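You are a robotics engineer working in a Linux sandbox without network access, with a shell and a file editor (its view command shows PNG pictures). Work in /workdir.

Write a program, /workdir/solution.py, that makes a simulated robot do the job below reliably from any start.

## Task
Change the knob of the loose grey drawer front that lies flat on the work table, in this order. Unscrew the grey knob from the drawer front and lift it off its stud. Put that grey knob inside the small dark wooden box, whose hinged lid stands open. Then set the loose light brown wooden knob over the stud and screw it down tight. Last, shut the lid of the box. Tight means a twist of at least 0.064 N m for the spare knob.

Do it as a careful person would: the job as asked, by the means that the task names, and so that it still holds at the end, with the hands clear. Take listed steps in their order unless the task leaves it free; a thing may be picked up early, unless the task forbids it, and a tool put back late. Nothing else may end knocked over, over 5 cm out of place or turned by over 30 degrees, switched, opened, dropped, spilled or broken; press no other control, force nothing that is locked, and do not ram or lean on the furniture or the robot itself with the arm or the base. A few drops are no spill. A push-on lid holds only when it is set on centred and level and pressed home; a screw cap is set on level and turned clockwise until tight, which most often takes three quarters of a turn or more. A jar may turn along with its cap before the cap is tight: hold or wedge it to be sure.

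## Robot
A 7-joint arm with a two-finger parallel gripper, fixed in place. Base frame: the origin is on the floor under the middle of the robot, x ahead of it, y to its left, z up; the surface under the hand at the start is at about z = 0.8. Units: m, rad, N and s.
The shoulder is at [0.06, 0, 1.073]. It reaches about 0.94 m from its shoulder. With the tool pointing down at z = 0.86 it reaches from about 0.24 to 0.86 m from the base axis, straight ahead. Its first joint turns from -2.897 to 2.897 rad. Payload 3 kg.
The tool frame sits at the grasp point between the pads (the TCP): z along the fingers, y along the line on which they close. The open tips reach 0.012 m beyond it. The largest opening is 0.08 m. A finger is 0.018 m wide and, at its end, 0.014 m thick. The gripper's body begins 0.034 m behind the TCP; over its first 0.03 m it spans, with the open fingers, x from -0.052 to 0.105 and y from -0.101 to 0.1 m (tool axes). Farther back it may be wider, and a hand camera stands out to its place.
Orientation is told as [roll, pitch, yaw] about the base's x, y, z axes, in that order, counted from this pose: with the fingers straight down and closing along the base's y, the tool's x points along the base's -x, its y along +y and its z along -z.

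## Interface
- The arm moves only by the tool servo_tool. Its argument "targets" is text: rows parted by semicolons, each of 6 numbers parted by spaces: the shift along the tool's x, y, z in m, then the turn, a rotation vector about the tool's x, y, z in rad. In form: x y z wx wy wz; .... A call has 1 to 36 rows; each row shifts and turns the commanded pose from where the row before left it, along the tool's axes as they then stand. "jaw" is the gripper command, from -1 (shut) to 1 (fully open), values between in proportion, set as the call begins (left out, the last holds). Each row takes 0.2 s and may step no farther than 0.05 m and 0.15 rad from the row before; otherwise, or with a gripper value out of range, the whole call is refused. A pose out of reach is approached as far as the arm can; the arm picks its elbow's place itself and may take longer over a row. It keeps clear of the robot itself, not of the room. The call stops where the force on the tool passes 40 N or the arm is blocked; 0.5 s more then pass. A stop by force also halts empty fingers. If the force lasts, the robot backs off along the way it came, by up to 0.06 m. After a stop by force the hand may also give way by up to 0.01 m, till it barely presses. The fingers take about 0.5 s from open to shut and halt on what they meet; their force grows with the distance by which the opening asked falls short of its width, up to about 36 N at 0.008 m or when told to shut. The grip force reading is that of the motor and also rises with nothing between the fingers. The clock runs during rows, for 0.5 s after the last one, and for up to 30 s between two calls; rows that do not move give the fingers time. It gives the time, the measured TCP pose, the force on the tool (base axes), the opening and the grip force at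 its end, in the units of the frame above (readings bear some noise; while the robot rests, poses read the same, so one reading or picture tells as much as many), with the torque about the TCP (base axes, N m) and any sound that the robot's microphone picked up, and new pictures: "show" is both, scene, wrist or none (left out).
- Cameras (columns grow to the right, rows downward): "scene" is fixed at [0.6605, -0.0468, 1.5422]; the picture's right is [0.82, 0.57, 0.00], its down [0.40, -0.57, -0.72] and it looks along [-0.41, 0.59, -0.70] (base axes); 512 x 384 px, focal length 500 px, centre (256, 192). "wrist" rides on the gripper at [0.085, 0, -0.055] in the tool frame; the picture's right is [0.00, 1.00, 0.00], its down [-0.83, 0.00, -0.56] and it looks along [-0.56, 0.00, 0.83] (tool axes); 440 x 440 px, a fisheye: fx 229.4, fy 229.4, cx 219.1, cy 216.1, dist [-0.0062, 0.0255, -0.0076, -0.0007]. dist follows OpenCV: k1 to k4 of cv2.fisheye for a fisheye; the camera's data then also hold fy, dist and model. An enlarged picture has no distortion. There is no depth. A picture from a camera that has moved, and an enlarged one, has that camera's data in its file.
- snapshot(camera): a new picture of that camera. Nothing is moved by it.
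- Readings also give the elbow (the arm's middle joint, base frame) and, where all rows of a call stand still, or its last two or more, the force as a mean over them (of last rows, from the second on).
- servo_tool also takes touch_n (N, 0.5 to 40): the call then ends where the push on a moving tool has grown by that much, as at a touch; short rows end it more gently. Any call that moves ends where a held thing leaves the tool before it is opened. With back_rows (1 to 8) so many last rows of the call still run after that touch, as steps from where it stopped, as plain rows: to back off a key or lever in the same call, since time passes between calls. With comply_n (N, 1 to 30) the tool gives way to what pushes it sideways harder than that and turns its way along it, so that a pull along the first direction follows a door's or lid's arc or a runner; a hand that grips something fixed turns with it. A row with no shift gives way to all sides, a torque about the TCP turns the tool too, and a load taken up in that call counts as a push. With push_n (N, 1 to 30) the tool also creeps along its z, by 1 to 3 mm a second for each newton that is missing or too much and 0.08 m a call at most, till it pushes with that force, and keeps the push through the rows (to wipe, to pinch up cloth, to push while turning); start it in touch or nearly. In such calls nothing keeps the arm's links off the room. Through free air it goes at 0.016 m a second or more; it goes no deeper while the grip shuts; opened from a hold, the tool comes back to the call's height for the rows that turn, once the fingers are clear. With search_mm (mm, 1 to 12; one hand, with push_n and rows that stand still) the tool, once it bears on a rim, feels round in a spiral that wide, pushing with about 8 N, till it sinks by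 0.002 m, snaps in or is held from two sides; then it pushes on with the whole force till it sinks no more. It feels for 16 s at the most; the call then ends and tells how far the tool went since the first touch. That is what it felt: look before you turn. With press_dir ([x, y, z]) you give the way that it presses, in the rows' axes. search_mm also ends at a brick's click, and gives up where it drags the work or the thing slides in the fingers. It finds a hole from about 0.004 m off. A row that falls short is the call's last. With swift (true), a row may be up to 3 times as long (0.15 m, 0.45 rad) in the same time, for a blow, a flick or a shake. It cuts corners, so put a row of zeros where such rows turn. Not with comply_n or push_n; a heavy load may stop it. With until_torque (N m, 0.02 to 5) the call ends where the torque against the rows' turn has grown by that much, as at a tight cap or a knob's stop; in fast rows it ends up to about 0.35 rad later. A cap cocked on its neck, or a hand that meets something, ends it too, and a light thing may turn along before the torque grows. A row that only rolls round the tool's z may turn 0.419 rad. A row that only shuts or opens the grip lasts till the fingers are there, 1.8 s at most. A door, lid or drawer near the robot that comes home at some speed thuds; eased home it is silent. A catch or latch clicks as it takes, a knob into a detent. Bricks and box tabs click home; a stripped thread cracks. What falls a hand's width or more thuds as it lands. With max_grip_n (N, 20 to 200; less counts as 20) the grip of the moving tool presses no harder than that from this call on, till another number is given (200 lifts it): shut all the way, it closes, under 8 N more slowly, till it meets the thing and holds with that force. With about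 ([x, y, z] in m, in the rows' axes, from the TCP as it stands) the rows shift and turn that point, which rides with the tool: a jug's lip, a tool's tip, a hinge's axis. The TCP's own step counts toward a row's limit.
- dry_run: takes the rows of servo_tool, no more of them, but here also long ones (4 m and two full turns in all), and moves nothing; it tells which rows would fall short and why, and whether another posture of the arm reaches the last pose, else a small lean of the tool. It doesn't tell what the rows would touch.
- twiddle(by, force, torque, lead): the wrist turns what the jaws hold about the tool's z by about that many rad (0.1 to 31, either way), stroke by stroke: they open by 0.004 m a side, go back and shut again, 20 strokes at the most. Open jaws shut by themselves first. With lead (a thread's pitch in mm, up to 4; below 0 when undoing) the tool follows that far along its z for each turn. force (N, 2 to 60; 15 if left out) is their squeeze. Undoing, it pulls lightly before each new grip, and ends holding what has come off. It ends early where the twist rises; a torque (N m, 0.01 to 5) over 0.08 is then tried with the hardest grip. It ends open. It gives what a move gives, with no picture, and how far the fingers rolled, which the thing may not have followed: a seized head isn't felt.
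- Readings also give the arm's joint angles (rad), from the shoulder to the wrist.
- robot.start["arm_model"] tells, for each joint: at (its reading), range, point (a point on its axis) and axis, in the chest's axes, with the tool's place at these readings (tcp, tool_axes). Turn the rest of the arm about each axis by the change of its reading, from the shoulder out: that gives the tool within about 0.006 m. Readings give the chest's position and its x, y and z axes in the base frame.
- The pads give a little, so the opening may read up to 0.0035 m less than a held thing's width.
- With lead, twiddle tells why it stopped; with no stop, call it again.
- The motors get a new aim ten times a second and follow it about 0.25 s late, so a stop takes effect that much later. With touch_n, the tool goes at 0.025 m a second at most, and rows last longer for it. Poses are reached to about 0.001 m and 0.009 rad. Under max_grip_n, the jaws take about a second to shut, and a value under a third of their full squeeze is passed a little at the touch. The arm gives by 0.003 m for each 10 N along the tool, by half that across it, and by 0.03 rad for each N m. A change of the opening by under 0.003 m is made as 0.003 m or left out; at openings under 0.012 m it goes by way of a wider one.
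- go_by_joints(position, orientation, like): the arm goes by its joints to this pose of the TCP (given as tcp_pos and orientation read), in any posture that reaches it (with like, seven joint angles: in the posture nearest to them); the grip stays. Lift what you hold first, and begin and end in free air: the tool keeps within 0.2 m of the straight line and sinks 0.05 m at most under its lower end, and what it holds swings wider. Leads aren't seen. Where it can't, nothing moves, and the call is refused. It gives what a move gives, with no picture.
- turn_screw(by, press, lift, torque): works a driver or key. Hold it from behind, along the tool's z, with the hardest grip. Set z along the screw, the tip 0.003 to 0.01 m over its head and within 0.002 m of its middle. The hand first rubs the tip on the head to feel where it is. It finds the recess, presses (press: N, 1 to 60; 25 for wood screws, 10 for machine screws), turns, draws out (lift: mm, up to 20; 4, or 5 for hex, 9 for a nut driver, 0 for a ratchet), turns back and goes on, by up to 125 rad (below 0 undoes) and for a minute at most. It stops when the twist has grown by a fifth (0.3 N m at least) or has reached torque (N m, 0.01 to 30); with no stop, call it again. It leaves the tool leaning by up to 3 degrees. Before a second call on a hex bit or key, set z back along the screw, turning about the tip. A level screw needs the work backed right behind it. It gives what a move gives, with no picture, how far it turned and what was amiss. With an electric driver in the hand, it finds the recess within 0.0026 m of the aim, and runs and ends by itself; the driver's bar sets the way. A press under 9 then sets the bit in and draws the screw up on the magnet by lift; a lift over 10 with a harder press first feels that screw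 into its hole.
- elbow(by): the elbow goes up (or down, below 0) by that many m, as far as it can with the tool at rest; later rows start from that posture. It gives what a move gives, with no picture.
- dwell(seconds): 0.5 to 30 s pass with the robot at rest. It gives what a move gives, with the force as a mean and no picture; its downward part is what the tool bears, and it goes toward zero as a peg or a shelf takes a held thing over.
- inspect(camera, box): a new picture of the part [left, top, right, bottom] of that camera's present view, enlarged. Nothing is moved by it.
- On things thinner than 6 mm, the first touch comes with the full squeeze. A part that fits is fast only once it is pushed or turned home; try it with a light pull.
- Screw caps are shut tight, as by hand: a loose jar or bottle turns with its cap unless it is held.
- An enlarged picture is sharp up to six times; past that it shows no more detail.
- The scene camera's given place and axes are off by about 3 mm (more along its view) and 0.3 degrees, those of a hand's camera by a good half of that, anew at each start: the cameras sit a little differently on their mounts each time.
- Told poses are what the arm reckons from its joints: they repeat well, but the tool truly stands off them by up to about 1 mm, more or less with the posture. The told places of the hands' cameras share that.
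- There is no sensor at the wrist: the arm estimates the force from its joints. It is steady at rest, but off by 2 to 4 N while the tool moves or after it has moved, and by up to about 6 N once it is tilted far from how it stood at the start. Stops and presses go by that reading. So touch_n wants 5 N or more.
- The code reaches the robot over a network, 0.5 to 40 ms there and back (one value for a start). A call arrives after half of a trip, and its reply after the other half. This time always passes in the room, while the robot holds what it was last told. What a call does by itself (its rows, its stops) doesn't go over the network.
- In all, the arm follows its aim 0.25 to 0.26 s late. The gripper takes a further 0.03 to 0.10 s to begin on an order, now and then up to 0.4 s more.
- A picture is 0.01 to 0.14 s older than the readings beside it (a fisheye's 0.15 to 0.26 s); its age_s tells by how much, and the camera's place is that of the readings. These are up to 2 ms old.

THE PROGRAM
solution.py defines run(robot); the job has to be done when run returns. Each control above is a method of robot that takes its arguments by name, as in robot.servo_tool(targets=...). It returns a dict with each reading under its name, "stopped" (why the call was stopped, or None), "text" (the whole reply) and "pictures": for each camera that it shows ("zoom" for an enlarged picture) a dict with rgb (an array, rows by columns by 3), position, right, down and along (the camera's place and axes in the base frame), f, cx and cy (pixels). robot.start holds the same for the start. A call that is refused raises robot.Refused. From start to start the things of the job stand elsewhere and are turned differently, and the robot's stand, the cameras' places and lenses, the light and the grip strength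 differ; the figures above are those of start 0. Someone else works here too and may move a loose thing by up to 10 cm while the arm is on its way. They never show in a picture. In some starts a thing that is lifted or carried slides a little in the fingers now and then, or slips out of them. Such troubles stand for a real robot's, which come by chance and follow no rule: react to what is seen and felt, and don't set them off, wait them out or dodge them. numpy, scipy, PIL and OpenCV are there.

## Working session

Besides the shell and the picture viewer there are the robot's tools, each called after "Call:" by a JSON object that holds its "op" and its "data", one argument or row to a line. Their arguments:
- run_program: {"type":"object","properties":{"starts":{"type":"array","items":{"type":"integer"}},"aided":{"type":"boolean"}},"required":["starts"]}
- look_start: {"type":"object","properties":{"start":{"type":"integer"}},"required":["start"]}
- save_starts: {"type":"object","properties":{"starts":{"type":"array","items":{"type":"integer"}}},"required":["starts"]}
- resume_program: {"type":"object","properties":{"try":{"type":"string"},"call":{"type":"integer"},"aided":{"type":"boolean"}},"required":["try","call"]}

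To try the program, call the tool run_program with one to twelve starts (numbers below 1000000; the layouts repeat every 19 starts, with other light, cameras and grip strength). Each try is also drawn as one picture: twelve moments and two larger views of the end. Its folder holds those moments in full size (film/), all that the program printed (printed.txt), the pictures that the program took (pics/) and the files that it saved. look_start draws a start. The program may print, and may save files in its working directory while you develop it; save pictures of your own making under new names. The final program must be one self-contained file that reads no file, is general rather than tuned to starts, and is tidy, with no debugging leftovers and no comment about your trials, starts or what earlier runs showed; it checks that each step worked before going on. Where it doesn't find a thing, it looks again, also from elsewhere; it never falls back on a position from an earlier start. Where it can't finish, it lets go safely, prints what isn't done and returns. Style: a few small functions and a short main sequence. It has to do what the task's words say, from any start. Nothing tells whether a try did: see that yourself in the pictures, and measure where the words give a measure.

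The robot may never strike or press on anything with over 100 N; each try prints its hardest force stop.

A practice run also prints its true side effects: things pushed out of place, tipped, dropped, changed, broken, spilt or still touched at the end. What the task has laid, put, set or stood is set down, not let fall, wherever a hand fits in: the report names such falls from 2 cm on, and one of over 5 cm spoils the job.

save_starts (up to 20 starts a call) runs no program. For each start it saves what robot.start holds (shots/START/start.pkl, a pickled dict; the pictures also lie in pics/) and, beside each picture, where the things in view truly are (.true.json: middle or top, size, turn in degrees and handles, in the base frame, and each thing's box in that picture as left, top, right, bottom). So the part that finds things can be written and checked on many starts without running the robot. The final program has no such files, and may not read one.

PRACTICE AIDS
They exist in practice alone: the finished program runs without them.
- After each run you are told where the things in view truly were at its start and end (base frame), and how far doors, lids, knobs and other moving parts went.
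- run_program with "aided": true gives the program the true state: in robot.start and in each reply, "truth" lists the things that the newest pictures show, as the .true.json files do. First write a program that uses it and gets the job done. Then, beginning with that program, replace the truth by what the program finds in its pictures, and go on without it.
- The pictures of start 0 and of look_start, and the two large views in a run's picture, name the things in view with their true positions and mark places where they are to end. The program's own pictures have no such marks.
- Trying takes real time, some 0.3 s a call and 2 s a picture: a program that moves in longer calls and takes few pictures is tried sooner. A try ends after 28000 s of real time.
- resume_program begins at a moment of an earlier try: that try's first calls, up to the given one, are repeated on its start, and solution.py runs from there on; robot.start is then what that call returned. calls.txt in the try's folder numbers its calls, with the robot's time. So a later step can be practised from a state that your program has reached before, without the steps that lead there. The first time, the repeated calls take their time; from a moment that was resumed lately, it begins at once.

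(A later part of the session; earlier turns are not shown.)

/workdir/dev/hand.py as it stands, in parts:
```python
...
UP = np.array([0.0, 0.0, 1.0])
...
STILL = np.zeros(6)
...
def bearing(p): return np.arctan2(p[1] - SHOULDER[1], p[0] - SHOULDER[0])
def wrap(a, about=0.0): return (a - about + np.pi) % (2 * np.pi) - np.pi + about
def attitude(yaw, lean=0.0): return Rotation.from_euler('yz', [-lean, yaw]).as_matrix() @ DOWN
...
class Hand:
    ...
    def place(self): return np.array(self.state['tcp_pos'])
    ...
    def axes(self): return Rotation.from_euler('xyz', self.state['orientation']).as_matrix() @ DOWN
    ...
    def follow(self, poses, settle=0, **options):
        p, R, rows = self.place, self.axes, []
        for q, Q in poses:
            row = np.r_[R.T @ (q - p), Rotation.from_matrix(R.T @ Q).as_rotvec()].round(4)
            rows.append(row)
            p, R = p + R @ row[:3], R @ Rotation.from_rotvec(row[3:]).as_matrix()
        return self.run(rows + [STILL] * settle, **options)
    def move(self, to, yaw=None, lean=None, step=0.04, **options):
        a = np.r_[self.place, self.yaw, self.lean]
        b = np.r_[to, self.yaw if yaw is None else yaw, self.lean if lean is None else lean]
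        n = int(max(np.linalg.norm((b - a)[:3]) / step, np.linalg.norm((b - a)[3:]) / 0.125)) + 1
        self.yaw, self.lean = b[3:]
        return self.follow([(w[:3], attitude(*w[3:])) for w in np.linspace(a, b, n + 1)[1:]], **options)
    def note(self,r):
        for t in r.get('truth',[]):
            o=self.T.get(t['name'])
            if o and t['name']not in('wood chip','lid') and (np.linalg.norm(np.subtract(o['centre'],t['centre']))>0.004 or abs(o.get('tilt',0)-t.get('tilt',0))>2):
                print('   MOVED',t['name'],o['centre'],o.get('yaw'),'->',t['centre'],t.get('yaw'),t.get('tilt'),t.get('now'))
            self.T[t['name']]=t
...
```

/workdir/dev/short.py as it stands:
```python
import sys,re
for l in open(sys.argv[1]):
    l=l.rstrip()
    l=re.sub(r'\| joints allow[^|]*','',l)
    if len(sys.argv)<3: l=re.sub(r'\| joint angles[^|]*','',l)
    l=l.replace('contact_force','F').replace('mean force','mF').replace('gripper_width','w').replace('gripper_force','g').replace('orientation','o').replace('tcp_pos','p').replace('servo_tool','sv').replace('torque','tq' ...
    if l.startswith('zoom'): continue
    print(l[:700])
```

View /workdir/pics/m1.png

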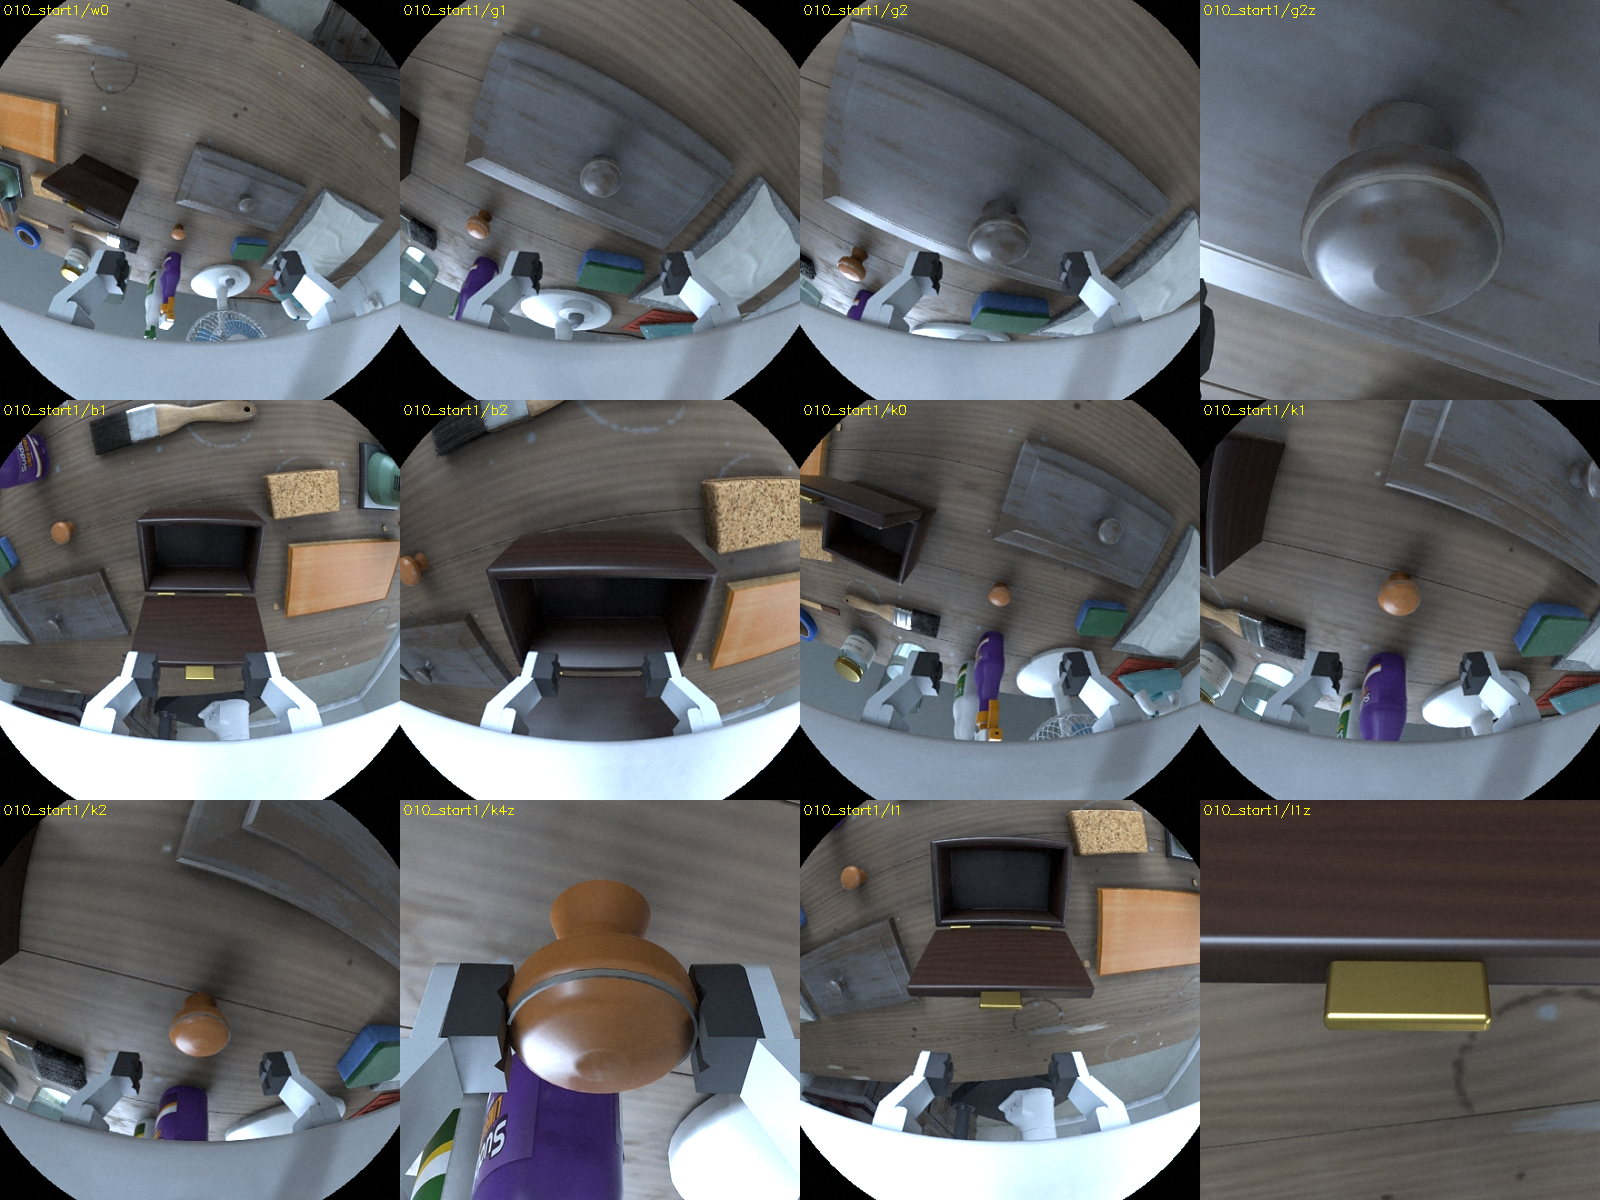

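View /workdir/pics/m2.png

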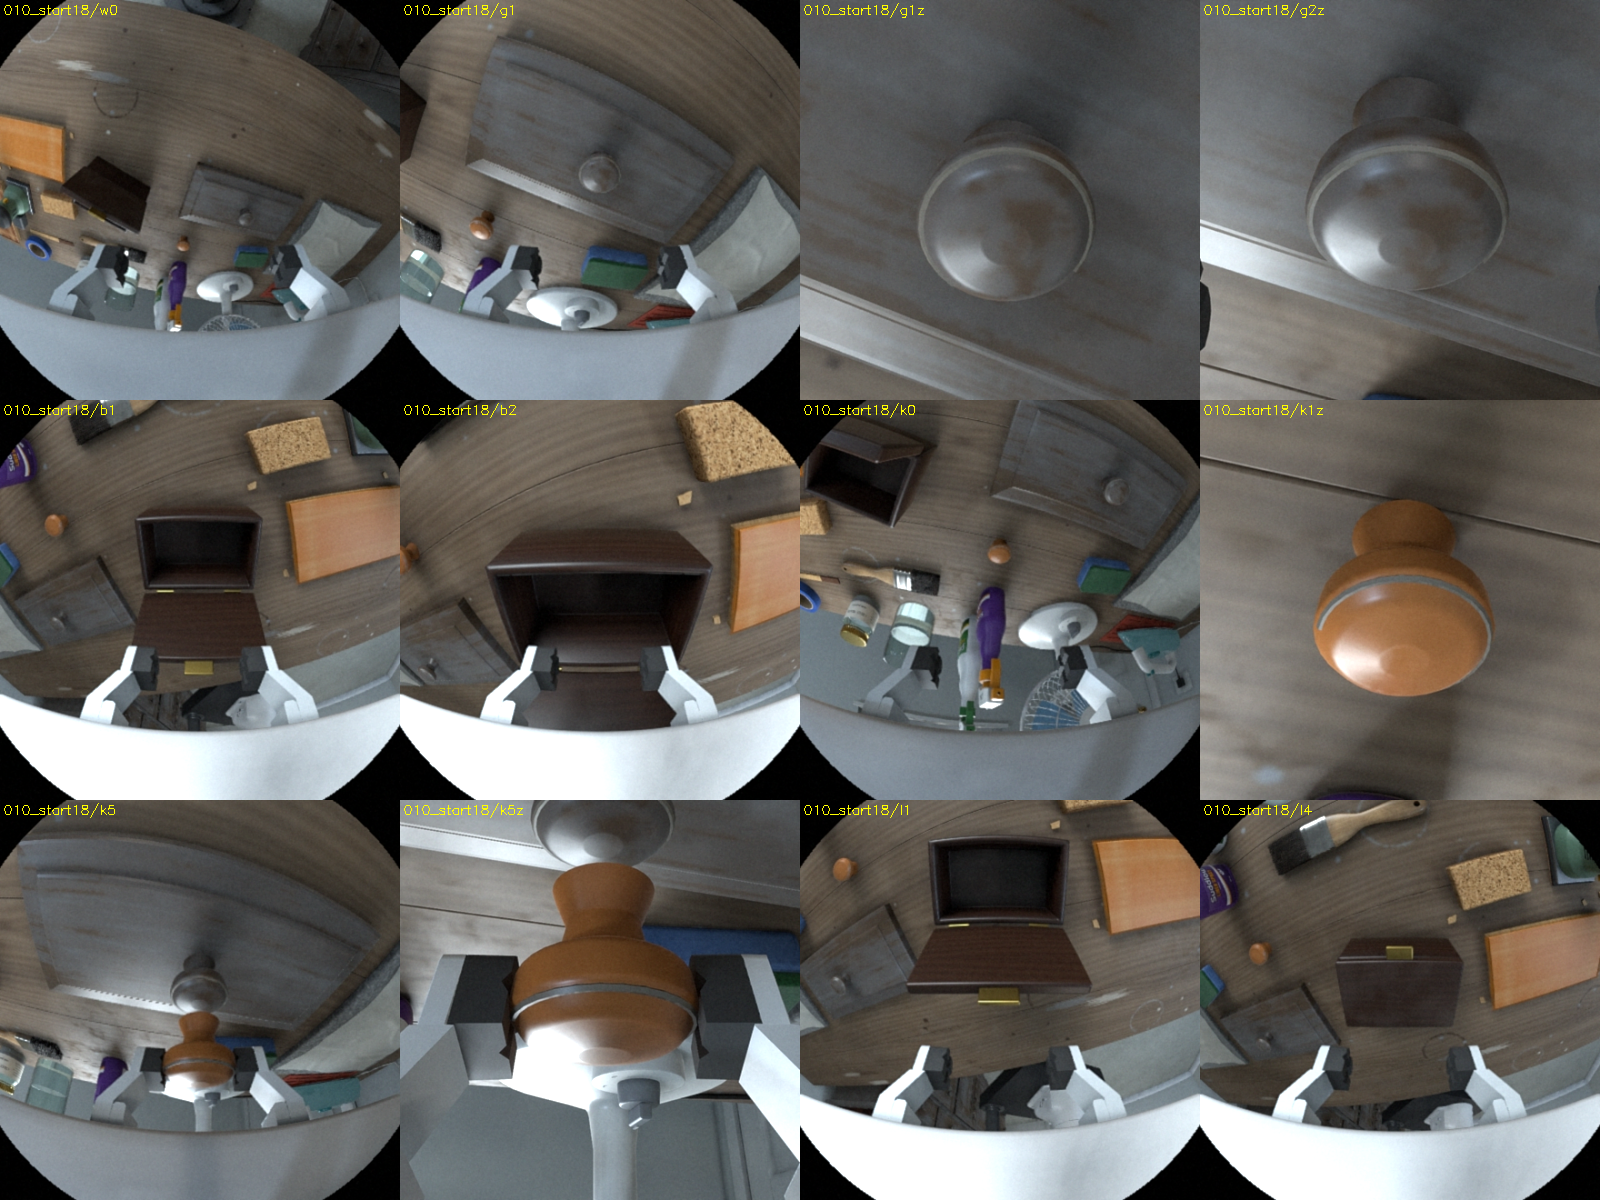

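```bash
cd /workdir && cat dev/base.py dev/e4.py dev/e5.py; tail -12 runs/005_start0/calls.txt | cut -c1-250; python3 dev/short.py runs/006_start0/printed.txt | head -20 | cut -c1-330
```

```text
import numpy as np, cv2, pickle
from scipy.spatial.transform import Rotation as Rot
DOWN = np.diag([-1.0, 1.0, -1.0])
def axes_of(r): return Rot.from_euler('xyz', r['orientation']).as_matrix() @ DOWN
def ori(yaw, pitch=0, roll=0):
    return Rot.from_euler('z', yaw).as_matrix() @ Rot.from_euler('y', pitch).as_matrix() @ Rot.from_euler('x', roll).as_matrix() @ DOWN
def brief(r):
    return ' | '.join(l for l in r['text'].split('\n') if not l.startswith(('chest','elbow','truth')))
class Arm:
    def __init__(s, robot):
        s.robot=robot; s.r=robot.start; s.n=0
    @property
    def p(s): return np.array(s.r['tcp_pos'])
    @property
    def R(s): return axes_of(s.r)
    def call(s, name, **k):
        r=getattr(s.robot,name)(**k)
        if 'tcp_pos' in r: s.r=r
        print(name,{a:b for a,b in k.items() if a!='targets'},'->',brief(r)[:900])
        return r
    def rows(s,p,R,step=0.04,turn=0.12):
        p0,R0=s.p,s.R
        w=Rot.from_matrix(R0.T@R).as_rotvec()
        n=int(max(1,np.ceil(np.linalg.norm(p-p0)/step),np.ceil(np.linalg.norm(w)/turn)))
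        out=[]
        for i in range(n):
            Ri=R0@Rot.from_rotvec(w*i/n).as_matrix()
            out.append(np.r_[Ri.T@(p-p0)/n,w/n])
        return out
    def go(s,p,R=None,step=0.04,turn=0.12,**k):
        R=s.R if R is None else R
        rows=s.rows(np.array(p,float),R,step,turn)
        for i in range(0,len(rows),36):
            r=s.servo(rows[i:i+36],**k)
        return r
    def servo(s,rows,**k):
        return s.call('servo_tool',targets='; '.join(' '.join('%.5f'%v for v in r) for r in rows),**k)
    def save(s,name,pic):
        pickle.dump(pic,open(name+'.pkl','wb'))
    def snap(s,name,cam='wrist'):
        r=s.robot.snapshot(camera=cam); s.save(name,r['pictures'][cam]); return r
    def zoom(s,name,pic,cam,P,half):
        u,v=project(pic,np.array(P))
        h,w=pic['rgb'].shape[:2]
        box=[int(max(0,u-half)),int(max(0,v-half)),int(min(w,u+half)),int(min(h,v+half))]
        r=s.robot.inspect(camera=cam,box=box); z=r['pictures']['zoom']; s.save(name,z)
        print('zoom',name,box,{a:(b if a!='rgb' else b.shape) for a,b in z.items()})
        return z
def project(pic,P):
    d=(np.asarray(P,float)-pic['position'])@np.array([pic['right'],pic['down'],pic['along']]).T
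    if pic.get('model')=='fisheye':
        r=np.hypot(d[...,0],d[...,1])+1e-12; t=np.arctan2(r,d[...,2]); k=pic['dist']
        s=t*(1+k[0]*t**2+k[1]*t**4+k[2]*t**6+k[3]*t**8)/r
    else: s=1/d[...,2]
    return np.stack([pic['cx']+pic['f']*s*d[...,0],pic['cy']+pic.get('fy',pic['f'])*s*d[...,1]],-1)
def thing(r,name):
    t=r['truth']; t=t['things'] if isinstance(t,dict) else t
    return next((x for x in t if x['name']==name),None)
def tr(a,cam='wrist'):
    r=a.robot.snapshot(camera=cam)
    for n in ('wooden knob','spare drawer front','spare knob','keepsake box'):
        t=thing(r,n)
        if t: print('   T',n,t['centre'],t['yaw'],t['tilt'])
    return r
def run(robot):
    a=Arm(robot)
    Z=np.zeros(6)
    B=np.array([0.518,0.392,0.8]); n=np.array([0.82,-0.574,0])
    psi=np.arctan2(-n[1],-n[0])
    a.go([a.p[0],a.p[1],1.05])
    a.go(B+0.01*n+[0,0,.25],ori(psi))
    r=a.snap('b1'); a.zoom('b1z',r['pictures']['wrist'],'wrist',B+[0,0,.1],100)
    a.go(B+0.015*n+[0,0,.14],ori(psi),step=0.02)
    r=a.snap('b2'); a.zoom('b2z',r['pictures']['wrist'],'wrist',B+[0,0,.1],150)
    a.go(B+0.015*n+[0,0,.06],ori(psi),step=0.02)
    a.go(B+0.015*n+[0,0,.03],ori(psi),step=0.003,touch_n=5)
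    tr(a)
    r=a.snap('b3'); r=a.snap('b3s','scene'); a.zoom('b3sz',r['pictures']['scene'],'scene',B+[0,0,.05],80)
    a.servo([Z]*2,jaw=0.25)
    a.go(B+0.015*n+[0,0,.25],ori(psi),step=0.02)
    r=a.snap('b4'); tr(a)
    S=np.array([0.439,0.622,0.826]); az=np.arctan2(S[1],S[0])
    a.go(S+[0,0,.22]-0.05*np.array([np.cos(az),np.sin(az),0]),ori(az))
    a.go(S+[0,0,.1]-0.02*np.array([np.cos(az),np.sin(az),0]),ori(az),step=0.02,touch_n=8)
    r=a.snap('k1'); a.zoom('k1z',r['pictures']['wrist'],'wrist',S,40)
    r=a.snap('k1s','scene')
    a.go(S+[0,0,.05],ori(az),step=0.02,jaw=0.6,touch_n=8)
    r=a.snap('k2'); a.zoom('k2z',r['pictures']['wrist'],'wrist',S,50)
    a.go(S,ori(az),step=0.02,touch_n=8)
    r=a.snap('k3'); a.zoom('k3z',r['pictures']['wrist'],'wrist',S,70)
    r=a.snap('k3s','scene')
    a.servo([Z]*2,jaw=-1,max_grip_n=30)
    a.go(S+[0,0,.06],ori(az),step=0.02)
    r=a.snap('k4'); a.zoom('k4z',r['pictures']['wrist'],'wrist',a.p-[0,0,.01],70)
    D=np.array([0.251,0.583,0.839])
    a.go(D+[0,0,.026+.02],ori(az),step=0.02)
    r=a.snap('k5'); a.zoom('k5z',r['pictures']['wrist'],'wrist',D,60)
    tr(a)
    a.go(D+[0,0,.026+.004],ori(az),step=0.02)
    r=a.snap('k6'); a.zoom('k6z',r['pictures']['wrist'],'wrist',D,60)
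    tr(a)
def tr(a,cam='wrist'):
    r=a.robot.snapshot(camera=cam)
    for n in ('spare drawer front','spare knob'):
        t=thing(r,n)
        if t: print('   T',n,t['centre'],t['yaw'],t['tilt'])
    return r
def run(robot):
    a=Arm(robot)
    Z=np.zeros(6)
    D=np.array([0.251,0.583,0.839]); az=np.arctan2(D[1],D[0])
    a.go(D+[0,0,.026+.004],ori(az+2.44)); a.servo([Z]*3)
    r=a.snap('k6'); a.zoom('k6z',r['pictures']['wrist'],'wrist',D,60)
    a.servo([[0,0,.001,0,0,0]]*12,touch_n=5); tr(a)
    r=a.snap('k7'); a.zoom('k7z',r['pictures']['wrist'],'wrist',D,60)
    for i in range(36):
        r=a.servo([[0,0,0,0,0,0.393]]*8+[Z]*2,until_torque=0.25)
        if i<3 or i>26: tr(a)
        if i<2:
            a.servo([[0,0,-.003,0,0,0]]*2+[Z]*3); tr(a)
            a.servo([[0,0,.003,0,0,0]]*2+[Z]*3)
        if r['stopped']: 
            tr(a)
            print(r['text'])
            break
        a.servo([Z]*1,jaw=0.25)
        a.servo([[0,0,0,0,0,-0.393]]*8+[[0,0,.00035,0,0,0]])
        a.servo([Z]*1,jaw=-1,max_grip_n=20)
    r=a.snap('k8'); a.zoom('k8z',r['pictures']['wrist'],'wrist',D,60)
253 362.6 s servo_tool
254 364.0 s servo_tool
255 364.0 s snapshot
256 364.0 s inspect
257 366.6 s servo_tool
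258 366.6 s snapshot
259 366.6 s inspect
260 366.6 s snapshot
261 367.4 s servo_tool
262 367.4 s snapshot
263 367.4 s inspect
264 367.4 s snapshot
sv {} -> t: 372.6 | p: [0.2501 0.5836 0.8685] | o: [0.003 0.0 -2.681] | F: [1.8 -0.2 0.3] | tq: [0.08 0.03 -0.12] | w: 0.0347 | g: 28.2 
sv {} -> t: 373.7 | p: [0.2504 0.5837 0.8686] | o: [0.002 0.0 -2.683] | F: [1.8 -0.1 0.2] | mF: [1.82 -0.11 0.22] | tq: [0.07 0.04 -0.12] | w: 0.0347 | g: 28.1 
sv {'touch_n': 5} -> t: 375.5 | p: [0.2505 0.5837 0.8654] | o: [0.0 0.0 -2.683] | F: [1.3 -1.3 1.1] | tq: [0.08 0.17 0.07] | w: 0.0347 | g: 27.5 | stopped in row 6: the force on the tool changed by as much as was asked; the commanded pose now lies on the row's line as far along as the tool got
   T spare drawer front [0.25 0.584 0.82] 136.0 0
   T spare knob [0.25 0.584 0.857] -163.0 0
sv {'until_tq': 0.25} -> t: 378.1 | p: [0.2505 0.5836 0.8651] | o: [-0.002 0.0 0.466] | F: [0.2 0.0 0.4] | mF: [0.29 0.25 -0.17] | tq: [0.11 -0.11 0.03] | w: 0.0347 | g: 27.9 
   T spare drawer front [0.25 0.584 0.82] 136.0 0
   T spare knob [0.25 0.584 0.856] 18.0 0
sv {} -> t: 379.7 | p: [0.2513 0.5836 0.8695] | o: [-0.002 0.0 0.457] | F: [-0.3 -1.0 -5.7] | mF: [-0.3 -0.91 -5.6] | tq: [0.17 -0.08 0.13] | w: 0.0347 | g: 28.2 
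   T spare drawer front [0.251 0.584 0.824] 136.0 0
   T spare knob [0.251 0.584 0.861] 17.0 0
sv {} -> t: 381.2 | p: [0.2511 0.5838 0.865] | o: [0.0 0.0 0.457] | F: [-0.9 -0.1 -1.3] | mF: [-1.0 -0.46 -1.96] | tq: [0.0 -0.22 0.15] | w: 0.0347 | g: 28.4 
sv {'jaw': 0.25} -> t: 382.2 | p: [0.2511 0.5839 0.8651] | o: [0.0 0.0 0.457] | F: [-0.9 0.0 -0.7] | mF: [-0.89 0.01 -0.77] | tq: [-0.02 -0.22 0.14] | w: 0.0497 | g: 0.1 
sv {} -> t: 384.5 | p: [0.2512 0.5837 0.8645] | o: [0.003 -0.003 -2.677] | F: [2.0 0.9 -0.7] | tq: [0.02 0.16 0.14] | w: 0.0497 | g: 0.1 
sv {'jaw': -1 'max_grip_n': 20} -> t: 385.8 | p: [0.2511 0.5838 0.8646] | o: [0.003 -0.003 -2.679] | F: [1.9 0.9 -0.6] | mF: [1.93 0.88 -0.63] | tq: [0.02 0.16 0.14] | w: 0.0349 | g: 17.4 
sv {'until_tq': 0.25} -> t: 388.4 | p: [0.2519 0.5836 0.8642] | o: [0.0 0.0 0.459] | F: [1.9 -0.2 0.4] | mF: [1.95 0.0 0.58] | tq: [0.06 0.17 0.18] | w: 0.0349 | g: 16.9 
   T spare drawer front [0.251 0.583 0.82] 136.0 0
   T spare knob [0.251 0.583 0.856] -163.0 0
sv {} -> t: 389.9 | p: [0.2508 0.5836 0.8694] | o: [0.0 0.0 0.459] | F: [1.4 -1.0 -5.7] | mF: [1.56 -0.66 -5.5] | tq: [0.13 0.01 0.1] | w: 0.0349 | g: 17.4 
   T spare drawer front [0.25 0.583 0.825] 136.0 0Traceback (most recent call last):
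  File "/workdir/dev/short.py", line 8, in <module>
    print(l[:700])
    ~~~~~^^^^^^^^^
BrokenPipeError: [Errno 32] Broken pipe
```

```bash
cd /workdir && cat > dev/t1.py <<'E'
LOG=open('log.txt','w')
import builtins
say=builtins.print
def print(*a): say(*a,file=LOG,flush=True)
def run(robot):
    h=Hand(robot)
    az=bearing(h.place); h.yaw=wrap(h.state['orientation'][2],az+.87)
    def truth():
        r=robot.snapshot(camera='wrist'); h.note(r); T=h.T
        return f"front {T['spare drawer front']['centre']} {T['spare drawer front']['yaw']} knob {T['spare knob']['centre']} {T['spare knob']['yaw']} {T['spare knob']['tilt']}"
    def pull():
        p=h.place; h.run([np.r_[h.axes.T@UP*.003,0,0,0]]*2+[STILL]*3); f=h.state['mean force'][2]; dz=h.place[2]-p[2]
        h.run([np.r_[h.axes.T@UP*-.003,0,0,0]]*2+[STILL]); return round(f,1),round(dz*1000,1)
    def spin(a,**k):
        n=int(abs(a)/.39)+1; h.run([[0,0,0,0,0,a/n]]*n,**k); h.yaw-=a
    D=np.array([0.251,0.5835,0.865]); Y=az+3.3
    for off,lean,turns in [((0,0),0,[0,.6,.6,.6,1.2]),((.002,0),0,[1,1,1,1.5]),((0,.003),0,[1,1,1,1.5]),((-.0045,0),0,[1,1,1,1.5]),((0,0),.1,[1,1,1,1.5]),((0,0),.2,[1,1,1,1.5])]:
        truth(); F=np.array(h.T['spare drawer front']['centre']); foot=np.r_[F[:2]+off,.839]
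        def pose(yaw,dz): R=attitude(yaw,lean); return foot+[0,0,dz]-.026*R[:,2],R
        h.move(pose(Y,.008)[0],Y,lean,settle=2); h.move(pose(Y,.008)[0])
        h.move(pose(Y,-.004)[0],step=.001,touch_n=7)
        say('trial',off,lean,'touch dz',round((h.place-pose(Y,0)[0])[2]*1000,1),h.state['contact_force'],truth())
        dz=(h.place-pose(Y,0)[0])[2]; y=Y
        for a in turns:
            if a:
                if lean: h.follow([pose(v,dz) for v in np.linspace(y,y-a,int(a/.12)+2)[1:]]); h.yaw=y-a
                else: spin(a)
                y-=a
            f=pull(); say('   turned',round(Y-y,1),f,truth())
            if f[0]<-4 and a: break
        if lean: h.follow([pose(v,dz) for v in np.linspace(y,Y+.5,int((Y+.5-y)/.12)+2)[1:]]); h.yaw=Y+.5
        else: spin(y-Y-.5)
        f=pull(); say('   back',f,truth())
        if f[0]<-4: say('stuck'); return
        h.move(h.place+[0,0,.01])
E
cat dev/hand.py dev/t1.py > solution.py
```

```text
(no output)
```

Call:
{"op": "resume_program", "data": {
  "try": "005_start0",
  "call": 264,
  "aided": true
}}

```text
start 0: the program ran to its end; ended at 538 s after 137 calls; force stops 0; side effects: knob is still touched; picture: runs/011_start0/film.png
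truly, at the start (base frame, m): spare drawer front middle [0.251, 0.583, 0.82], turned 135.0 degrees; wooden knob middle [0.251, 0.583, 0.845], turned 135.0 degrees; keepsake box middle [0.518, 0.392, 0.837], turned 55.0 degrees; keepsake box lid middle [0.464, 0.43, 0.925], turned to 100.0 degrees (shut 0.0, open 100.0); linen spray bottle trigger middle [0.495, 0.707, 0.98], turned to -0.0 degrees (shut 0.0, open 20.0)
truly, at the end (base frame, m): spare drawer front middle [0.254, 0.588, 0.82], turned -79.0 degrees; wooden knob middle [0.53, 0.384, 0.825], turned -112.0 degrees; keepsake box middle [0.518, 0.392, 0.837], turned 55.0 degrees; keepsake box lid middle [0.464, 0.43, 0.925], turned to 100.0 degrees (shut 0.0, open 100.0); spare knob middle [0.253, 0.589, 0.867], turned -78.0 degrees; cleaning sponge middle [0.246, 0.785, 0.816]; linen spray bottle trigger middle [0.495, 0.707, 0.98], turned to -0.0 degrees (shut 0.0, open 20.0); linen spray bottle middle [0.516, 0.728, 0.912], turned 45.0 degrees; desk fan speed dial middle [0.385, 0.873, 0.847], turned to 0.0 degrees (shut 0.0, open 120.0); desk fan middle [0.435, 0.923, 0.999], turned -45.0 degrees; pressing mat middle [0.039, 0.902, 0.806], turned 45.0 degrees; linen dresser mat middle [0.039, 0.904, 0.813], its own corners [[0.044, 0.668, 0.815], [0.257, 0.875, 0.813], [0.037, 1.117, 0.815], [-0.176, 0.912, 0.813]], 100% lying open; desk fan vanes middle [0.406, 0.893, 1.065], turned to 0.0 degrees (shut 0.0, open 180.0); paint brush middle [0.661, 0.562, 0.808], turned 133.0 degrees; surface cleaner bottle trigger middle [0.589, 0.773, 1.025], turned to -0.0 degrees (shut 0.0, open 20.0); surface cleaner bottle middle [0.615, 0.799, 0.935], turned 45.0 degrees
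truly, parts that move: keepsake box lid turns from 0 (shut) to 100 (open) degrees: 100 at the start, 100 to 100 on the way, 100 at the end; linen spray bottle trigger turns from 0 (shut) to 20 (open) degrees: -0 at the start, -0 to -0 on the way, -0 at the end; desk fan speed dial turns from 0 (shut) to 120 (open) degrees: 0 at the start, 0 to 0 on the way, 0 at the end; desk fan vanes turns from 0 (shut) to 180 (open) degrees: 0 at the start, 0 to 0 on the way, 0 at the end; surface cleaner bottle trigger turns from 0 (shut) to 20 (open) degrees: -0 at the start, -0 to -0 on the way, -0 at the end
nt [0.253, 0.583, 0.82] 136.0 knob [0.253, 0.586, 0.857] -107.0 0
   turned 1.0 (0.4, np.float64(5.7)) front [0.253, 0.583, 0.82] 136.0 knob [0.252, 0.586, 0.857] -165.0 0
   turned 2.0 (-0.7, np.float64(5.8)) front [0.253, 0.583, 0.82] 136.0 knob [0.253, 0.587, 0.857] 138.0 0
   turned 3.0 (1.6, np.float64(6.3)) front [0.253, 0.583, 0.82] 136.0 knob [0.253, 0.587, 0.857] 81.0 0
   turned 4.5 (0.8, np.float64(5.5)) front [0.253, 0.583, 0.82] 136.0 knob [0.253, 0.586, 0.857] -5.0 1
   back (-0.2, np.float64(6.2)) front [0.253, 0.585, 0.82] 136.0 knob [0.253, 0.585, 0.857] -79.0 0
trial (-0.0045, 0) 0 touch dz 0.1 [0.5, -0.4, 2.1] front [0.254, 0.585, 0.82] 136.0 knob [0.249, 0.585, 0.857] -108.0 0
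   turned 1.0 (-0.9, np.float64(5.8)) front [0.254, 0.585, 0.82] 136.0 knob [0.249, 0.585, 0.857] -165.0 0
   turned 2.0 (-0.6, np.float64(5.9)) front [0.254, 0.585, 0.82] 136.0 knob [0.249, 0.586, 0.857] 138.0 1
   turned 3.0 (1.3, np.float64(5.3)) front [0.254, 0.585, 0.82] 136.0 knob [0.249, 0.586, 0.857] 80.0 0
   turned 4.5 (-0.3, np.float64(5.7)) front [0.254, 0.585, 0.82] 136.0 knob [0.25, 0.585, 0.857] -6.0 0
   back (-0.3, np.float64(5.6)) front [0.254, 0.585, 0.82] 136.0 knob [0.25, 0.585, 0.857] -79.0 0
trial (0, 0) 0.1 touch dz 1.6 [0.9, 0.4, 0.5] front [0.254, 0.585, 0.82] 136.0 knob [0.254, 0.587, 0.858] -107.0 6
   turned 1.0 (-0.1, np.float64(5.9)) front [0.254, 0.586, 0.82] 136.0 knob [0.255, 0.586, 0.858] -165.0 5
   turned 2.0 (-0.2, np.float64(6.1)) front [0.254, 0.585, 0.82] 136.0 knob [0.255, 0.584, 0.858] 139.0 4
   turned 3.0 (0.4, np.float64(6.2)) front [0.254, 0.584, 0.82] 136.0 knob [0.254, 0.583, 0.858] 81.0 4
   turned 4.5 (-5.3, np.float64(4.8)) front [0.251, 0.585, 0.82] 135.0 knob [0.251, 0.585, 0.857] -5.0 0
   back (-0.0, np.float64(5.3)) front [0.255, 0.586, 0.82] -78.0 knob [0.253, 0.587, 0.859] -79.0 0
trial (0, 0) 0.2 touch dz 2.2 [2.0, -0.2, 1.0] front [0.255, 0.587, 0.82] -78.0 knob [0.255, 0.589, 0.858] -107.0 7
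   turned 1.0 (-1.0, np.float64(5.9)) front [0.256, 0.587, 0.82] -78.0 knob [0.257, 0.588, 0.858] -164.0 7
   turned 2.0 (-1.5, np.float64(5.6)) front [0.256, 0.585, 0.82] -78.0 knob [0.257, 0.585, 0.858] 138.0 5
   turned 3.0 (-0.8, np.float64(5.9)) front [0.256, 0.583, 0.82] -78.0 knob [0.255, 0.582, 0.858] 82.0 5
   turned 4.5 (0.4, np.float64(5.1)) front [0.252, 0.586, 0.82] -78.0 knob [0.251, 0.586, 0.858] -4.0 5
   back (0.0, np.float64(5.4)) front [0.254, 0.588, 0.82] -78.0 knob [0.254, 0.589, 0.858] -78.0 6
```

```bash
cd /workdir && cat runs/011_start0/printed.txt | sed 's/np.float64//'; python3 dev/short.py runs/011_start0/log.txt | tail -52 | head -30 | cut -c1-250
```

```text
trial (0, 0) 0 touch dz -0.5 [1.6, -1.6, 1.4] front [0.251, 0.583, 0.82] 136.0 knob [0.251, 0.583, 0.857] -109.0 0
   turned 0.0 (-1.3, (6.2)) front [0.251, 0.583, 0.82] 136.0 knob [0.251, 0.583, 0.857] -108.0 0
   turned 0.6 (-5.0, (3.7)) front [0.25, 0.583, 0.82] 136.0 knob [0.25, 0.583, 0.857] -143.0 0
   back (-0.3, (6.4)) front [0.251, 0.582, 0.82] 136.0 knob [0.251, 0.583, 0.857] -80.0 0
trial (0.002, 0) 0 touch dz 0.3 [0.4, 0.6, -0.2] front [0.252, 0.583, 0.82] 136.0 knob [0.252, 0.583, 0.857] -108.0 0
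   turned 1.0 (-6.2, (3.4)) front [0.252, 0.583, 0.82] 135.0 knob [0.252, 0.583, 0.857] -165.0 0
   back (-0.1, (6.2)) front [0.252, 0.583, 0.82] 135.0 knob [0.252, 0.583, 0.857] -79.0 0
trial (0, 0.003) 0 touch dz 0.0 [1.7, 0.8, 0.2] front [0.253, 0.583, 0.82] 136.0 knob [0.253, 0.586, 0.857] -107.0 0
   turned 1.0 (0.4, (5.7)) front [0.253, 0.583, 0.82] 136.0 knob [0.252, 0.586, 0.857] -165.0 0
   turned 2.0 (-0.7, (5.8)) front [0.253, 0.583, 0.82] 136.0 knob [0.253, 0.587, 0.857] 138.0 0
   turned 3.0 (1.6, (6.3)) front [0.253, 0.583, 0.82] 136.0 knob [0.253, 0.587, 0.857] 81.0 0
   turned 4.5 (0.8, (5.5)) front [0.253, 0.583, 0.82] 136.0 knob [0.253, 0.586, 0.857] -5.0 1
   back (-0.2, (6.2)) front [0.253, 0.585, 0.82] 136.0 knob [0.253, 0.585, 0.857] -79.0 0
trial (-0.0045, 0) 0 touch dz 0.1 [0.5, -0.4, 2.1] front [0.254, 0.585, 0.82] 136.0 knob [0.249, 0.585, 0.857] -108.0 0
   turned 1.0 (-0.9, (5.8)) front [0.254, 0.585, 0.82] 136.0 knob [0.249, 0.585, 0.857] -165.0 0
   turned 2.0 (-0.6, (5.9)) front [0.254, 0.585, 0.82] 136.0 knob [0.249, 0.586, 0.857] 138.0 1
   turned 3.0 (1.3, (5.3)) front [0.254, 0.585, 0.82] 136.0 knob [0.249, 0.586, 0.857] 80.0 0
   turned 4.5 (-0.3, (5.7)) front [0.254, 0.585, 0.82] 136.0 knob [0.25, 0.585, 0.857] -6.0 0
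   back (-0.3, (5.6)) front [0.254, 0.585, 0.82] 136.0 knob [0.25, 0.585, 0.857] -79.0 0
trial (0, 0) 0.1 touch dz 1.6 [0.9, 0.4, 0.5] front [0.254, 0.585, 0.82] 136.0 knob [0.254, 0.587, 0.858] -107.0 6
   turned 1.0 (-0.1, (5.9)) front [0.254, 0.586, 0.82] 136.0 knob [0.255, 0.586, 0.858] -165.0 5
   turned 2.0 (-0.2, (6.1)) front [0.254, 0.585, 0.82] 136.0 knob [0.255, 0.584, 0.858] 139.0 4
   turned 3.0 (0.4, (6.2)) front [0.254, 0.584, 0.82] 136.0 knob [0.254, 0.583, 0.858] 81.0 4
   turned 4.5 (-5.3, (4.8)) front [0.251, 0.585, 0.82] 135.0 knob [0.251, 0.585, 0.857] -5.0 0
   back (-0.0, (5.3)) front [0.255, 0.586, 0.82] -78.0 knob [0.253, 0.587, 0.859] -79.0 0
trial (0, 0) 0.2 touch dz 2.2 [2.0, -0.2, 1.0] front [0.255, 0.587, 0.82] -78.0 knob [0.255, 0.589, 0.858] -107.0 7
   turned 1.0 (-1.0, (5.9)) front [0.256, 0.587, 0.82] -78.0 knob [0.257, 0.588, 0.858] -164.0 7
   turned 2.0 (-1.5, (5.6)) front [0.256, 0.585, 0.82] -78.0 knob [0.257, 0.585, 0.858] 138.0 5
   turned 3.0 (-0.8, (5.9)) front [0.256, 0.583, 0.82] -78.0 knob [0.255, 0.582, 0.858] 82.0 5
   turned 4.5 (0.4, (5.1)) front [0.252, 0.586, 0.82] -78.0 knob [0.251, 0.586, 0.858] -4.0 5
   back (0.0, (5.4)) front [0.254, 0.588, 0.82] -78.0 knob [0.254, 0.589, 0.858] -78.0 6
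sv {} t: 459.1 | p: [0.2498 0.5856 0.8651] | o: [-0.002 -0.002 -1.232] | F: [1.2 -0.4 1.6] | tq: [-0.03 0.03 0.03] | w: 0.0347 | g: 27.9 | elbow: [0.2821 0.154 1.257] 
sv {} t: 459.9 | p: [0.2501 0.5851 0.875] | o: [-0.002 -0.003 -1.232] | F: [1.7 -0.1 1.6] | tq: [0.11 0.08 0.09] | w: 0.0347 | g: 28.1 | elbow: [0.2799 0.151 1.262] 
   MOVED spare knob [0.25 0.585 0.857] -79.0 -> [0.25 0.585 0.867] -79.0 0 None
sv {} t: 461.9 | p: [0.2538 0.5873 0.8729] | o: [-0.002 -0.1 -1.721] | F: [0.9 0.7 0.3] | mF: [0.92 0.58 0.51] | tq: [-0.06 0.02 0.0] | w: 0.0347 | g: 27.9 | elbow: [0.2661 0.1689 1.2621] 
sv {} t: 462.6 | p: [0.2547 0.5879 0.8725] | o: [-0.002 -0.099 -1.735] | F: [1.8 -0.6 -0.5] | tq: [0.11 0.09 -0.05] | w: 0.0347 | g: 27.8 | elbow: [0.2651 0.1701 1.2621] 
sv {'touch_n': 7} t: 465.3 | p: [0.2548 0.5882 0.8665] | o: [0.0 -0.099 -1.726] | F: [0.9 0.4 0.5] | tq: [0.13 -0.05 0.1] | w: 0.0347 | g: 28.1 | elbow: [0.2668 0.1721 1.2591] | stopped in row 11: the force on the tool changed by as much as was asked
   MOVED spare knob [0.25 0.585 0.867] -79.0 -> [0.254 0.587 0.858] -107.0 6 None
sv {} t: 467.6 | p: [0.2565 0.5864 0.8664] | o: [0.005 -0.098 -2.728] | F: [1.4 -1.0 -0.6] | tq: [0.04 -0.09 0.04] | w: 0.0347 | g: 27.4 | elbow: [0.2491 0.1712 1.2771] 
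sv {} t: 469.3 | p: [0.2563 0.5867 0.8723] | o: [0.005 -0.099 -2.737] | F: [2.9 0.7 -0.5] | mF: [2.44 1.02 -0.11] | tq: [0.04 0.1 -0.06] | w: 0.0347 | g: 27.1 | elbow: [0.248 0.1688 1.2801] 
sv {} t: 470.4 | p: [0.2561 0.5865 0.8664] | o: [0.005 -0.099 -2.735] | F: [1.8 -0.1 -0.9] | tq: [-0.08 0.09 0.02] | w: 0.0347 | g: 27.8 | elbow: [0.249 0.1711 1.2769] 
sv {} t: 472.8 | p: [0.2568 0.5831 0.8664] | o: [-0.005 -0.103 2.56] | F: [2.3 0.5 0.3] | tq: [-0.09 0.07 -0.07] | w: 0.0347 | g: 27.4 | elbow: [0.2199 0.1699 1.3009] 
sv {} t: 474.3 | p: [0.2567 0.5831 0.8725] | o: [-0.003 -0.105 2.562] | F: [1.6 -0.9 -0.1] | mF: [1.51 -0.89 -0.21] | tq: [0.15 0.05 -0.01] | w: 0.0347 | g: 27.7 | elbow: [0.219 0.1681 1.3041] 
sv {} t: 475.4 | p: [0.2565 0.5835 0.8664] | o: [-0.003 -0.103 2.562] | F: [1.7 -0.4 0.0] | tq: [0.04 0.08 0.02] | w: 0.0347 | g: 27.9 | elbow: [0.221 0.17 1.301] 
sv {} t: 477.8 | p: [0.254 0.5819 0.8665] | o: [0.002 -0.103 1.55] | F: [0.4 0.3 0.7] | tq: [0.0 -0.19 -0.02] | w: 0.0347 | g: 27.8 | elbow: [0.1801 0.181 1.3171] 
sv {} t: 479.3 | p: [0.254 0.5819 0.8727] | o: [0.002 -0.101 1.552] | F: [0.1 -0.8 0.3] | mF: [0.15 -0.69 0.44] | tq: [0.01 -0.13 0.05] | w: 0.0347 | g: 27.8 | elbow: [0.1789 0.178 1.32] 
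sv {} t: 480.4 | p: [0.2543 0.5819 0.8669] | o: [0.002 -0.101 1.552] | F: [0.1 -1.4 1.8] | tq: [0.22 0.05 0.03] | w: 0.0347 | g: 28.1 | elbow: [0.181 0.18 1.3171] 
sv {} t: 483.6 | p: [0.2511 0.5852 0.8654] | o: [0.002 -0.101 0.049] | F: [0.7 -2.7 -3.1] | tq: [0.25 -0.15 0.17] | w: 0.0347 | g: 28.1 | elbow: [0.1319 0.2039 1.317] 
sv {} t: 485.1 | p: [0.2509 0.5851 0.8702] | o: [0.0 -0.101 0.051] | F: [0.9 -1.5 -5.3] | mF: [0.81 -1.5 -5.32] | tq: [0.3 -0.07 -0.04] | w: 0.0347 | g: 28.0 | elbow: [0.1312 0.2021 1.319] 
sv {} t: 486.3 | p: [0.2511 0.5849 0.8653] | o: [0.0 -0.101 0.051] | F: [2.0 0.1 -4.1] | tq: [0.13 0.19 -0.01] | w: 0.0347 | g: 27.6 | elbow: [0.1321 0.2039 1.317] 
   MOVED spare knob [0.254 0.583 0.858] 81.0 -> [0.251 0.585 0.857] -5.0 0 None
sv {} t: 494.0 | p: [0.2553 0.5878 0.8686] | o: [-0.002 -0.101 -1.953] | F: [1.8 -0.3 1.5] | tq: [0.01 0.07 -0.01] | w: 0.0347 | g: 27.8 | elbow: [0.265 0.1711 1.2621] 
sv {} t: 495.8 | p: [0.2529 0.5876 0.869] | o: [-0.002 -0.098 -1.237] | F: [1.1 -1.0 0.0] | tq: [0.15 0.2 0.06] | w: 0.0347 | g: 27.7 | elbow: [0.274 0.1669 1.2541] 
sv {} t: 497.3 | p: [0.2529 0.5874 0.8743] | o: [-0.002 -0.098 -1.239] | F: [-0.1 -2.0 0.1] | mF: [0.13 -1.52 -0.03] | tq: [0.25 -0.03 0.04] | w: 0.0347 | g: 27.5 | elbow: [0.273 0.1658 1.256] 
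sv {} t: 498.4 | p: [0.253 0.5875 0.8674] | o: [-0.002 -0.098 -1.239] | F: [1.8 0.1 1.6] | tq: [0.06 0.21 0.07] | w: 0.0347 | g: 27.5 | elbow: [0.274 0.1679 1.253] 
   MOVED spare drawer front [0.251 0.585 0.82] 135.0 -> [0.255 0.586 0.82] -78.0 0 None
   MOVED cleaning sponge [0.29 0.771 0.816] None -> [0.246 0.784 0.816] None None None
sv {} t: 499.2 | p: [0.2531 0.5877 0.8774] | o: [-0.001 -0.103 -1.225] | F: [2.0 0.5 -0.7] | tq: [-0.05 0.07 0.0] | w: 0.0347 | g: 27.9 | elbow: [0.2719 0.166 1.2579] 
   MOVED spare knob [0.253 0.587 0.859] -79.0 -> [0.253 0.587 0.869] -78.0 0 None
sv {} t: 501.1 | p: [0.2554 0.5915 0.8725] | o: [0.005 -0.194 -1.723] | F: [4.3 0.6 -0.4] | mF: [3.84 0.69 -0.43] | tq: [0.05 0.22 -0.06] | w: 0.0347 | g: 27.6 | elbow: [0.2621 0.185 1.2499] 
sv {} t: 501.9 | p: [0.256 0.5906 0.8724] | o: [-0.002 -0.199 -1.731] | F: [1.2 -0.1 2.1] | tq: [0.24 -0.06 -0.07] | w: 0.0347 | g: 27.7 | elbow: [0.2632 0.1851 1.2499] 
```

```bash
cd /workdir && cat > dev/t2.py <<'E'
LOG=open('log.txt','w')
import builtins,re
say=builtins.print
def print(*a): say(*a,file=LOG,flush=True)
def run(robot):
    h=Hand(robot)
    az=bearing(h.place); h.yaw=wrap(h.state['orientation'][2],az+.87)
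    def truth():
        r=robot.snapshot(camera='wrist'); h.note(r); T=h.T
        return f"front {T['spare drawer front']['yaw']} knob {T['spare knob']['centre']} {T['spare knob']['yaw']}"
    def spin(a,step=.39,settle=0,**k):
        n=int(abs(a)/step)+1; h.run([[0,0,0,0,0,a/n]]*n+[STILL]*settle,**k); h.yaw-=a
    def rep(*a):
        s=h.state; say(*a,'yaw',s['orientation'][2],'Fz',s['contact_force'][2],'tq',s['torque'][2],'g',s['gripper_force'],truth(),re.findall('heard.*',s['text']),(s['stopped'] or '')[:30])
    h.run([STILL],jaw=.25); h.move(h.place,az+3.3,0,settle=1); rep('start')
    for grip,press in [(20,.0015),(20,.003),(36,.005)]:
        h.run([STILL],jaw=-1,max_grip_n=grip); h.run([[0,0,press,0,0,0]]+[STILL]*2); rep('pressed',grip,press)
        for i in range(4): spin(.12,.04); rep('  slow')
        spin(.8); rep('  fast')
        h.run([STILL],jaw=.25); h.run([[0,0,-press,0,0,0]]); spin(-1.28); rep('open')
    h.run([STILL],jaw=-1,max_grip_n=20); h.run([[0,0,.0015,0,0,0]]+[STILL]*2)
    for i in range(6): spin(-.1,.04); rep('  undo')
    spin(1.6,until_torque=.25); rep('  redo fast')
E
cat dev/hand.py dev/t2.py > solution.py
```

```text
(no output)
```

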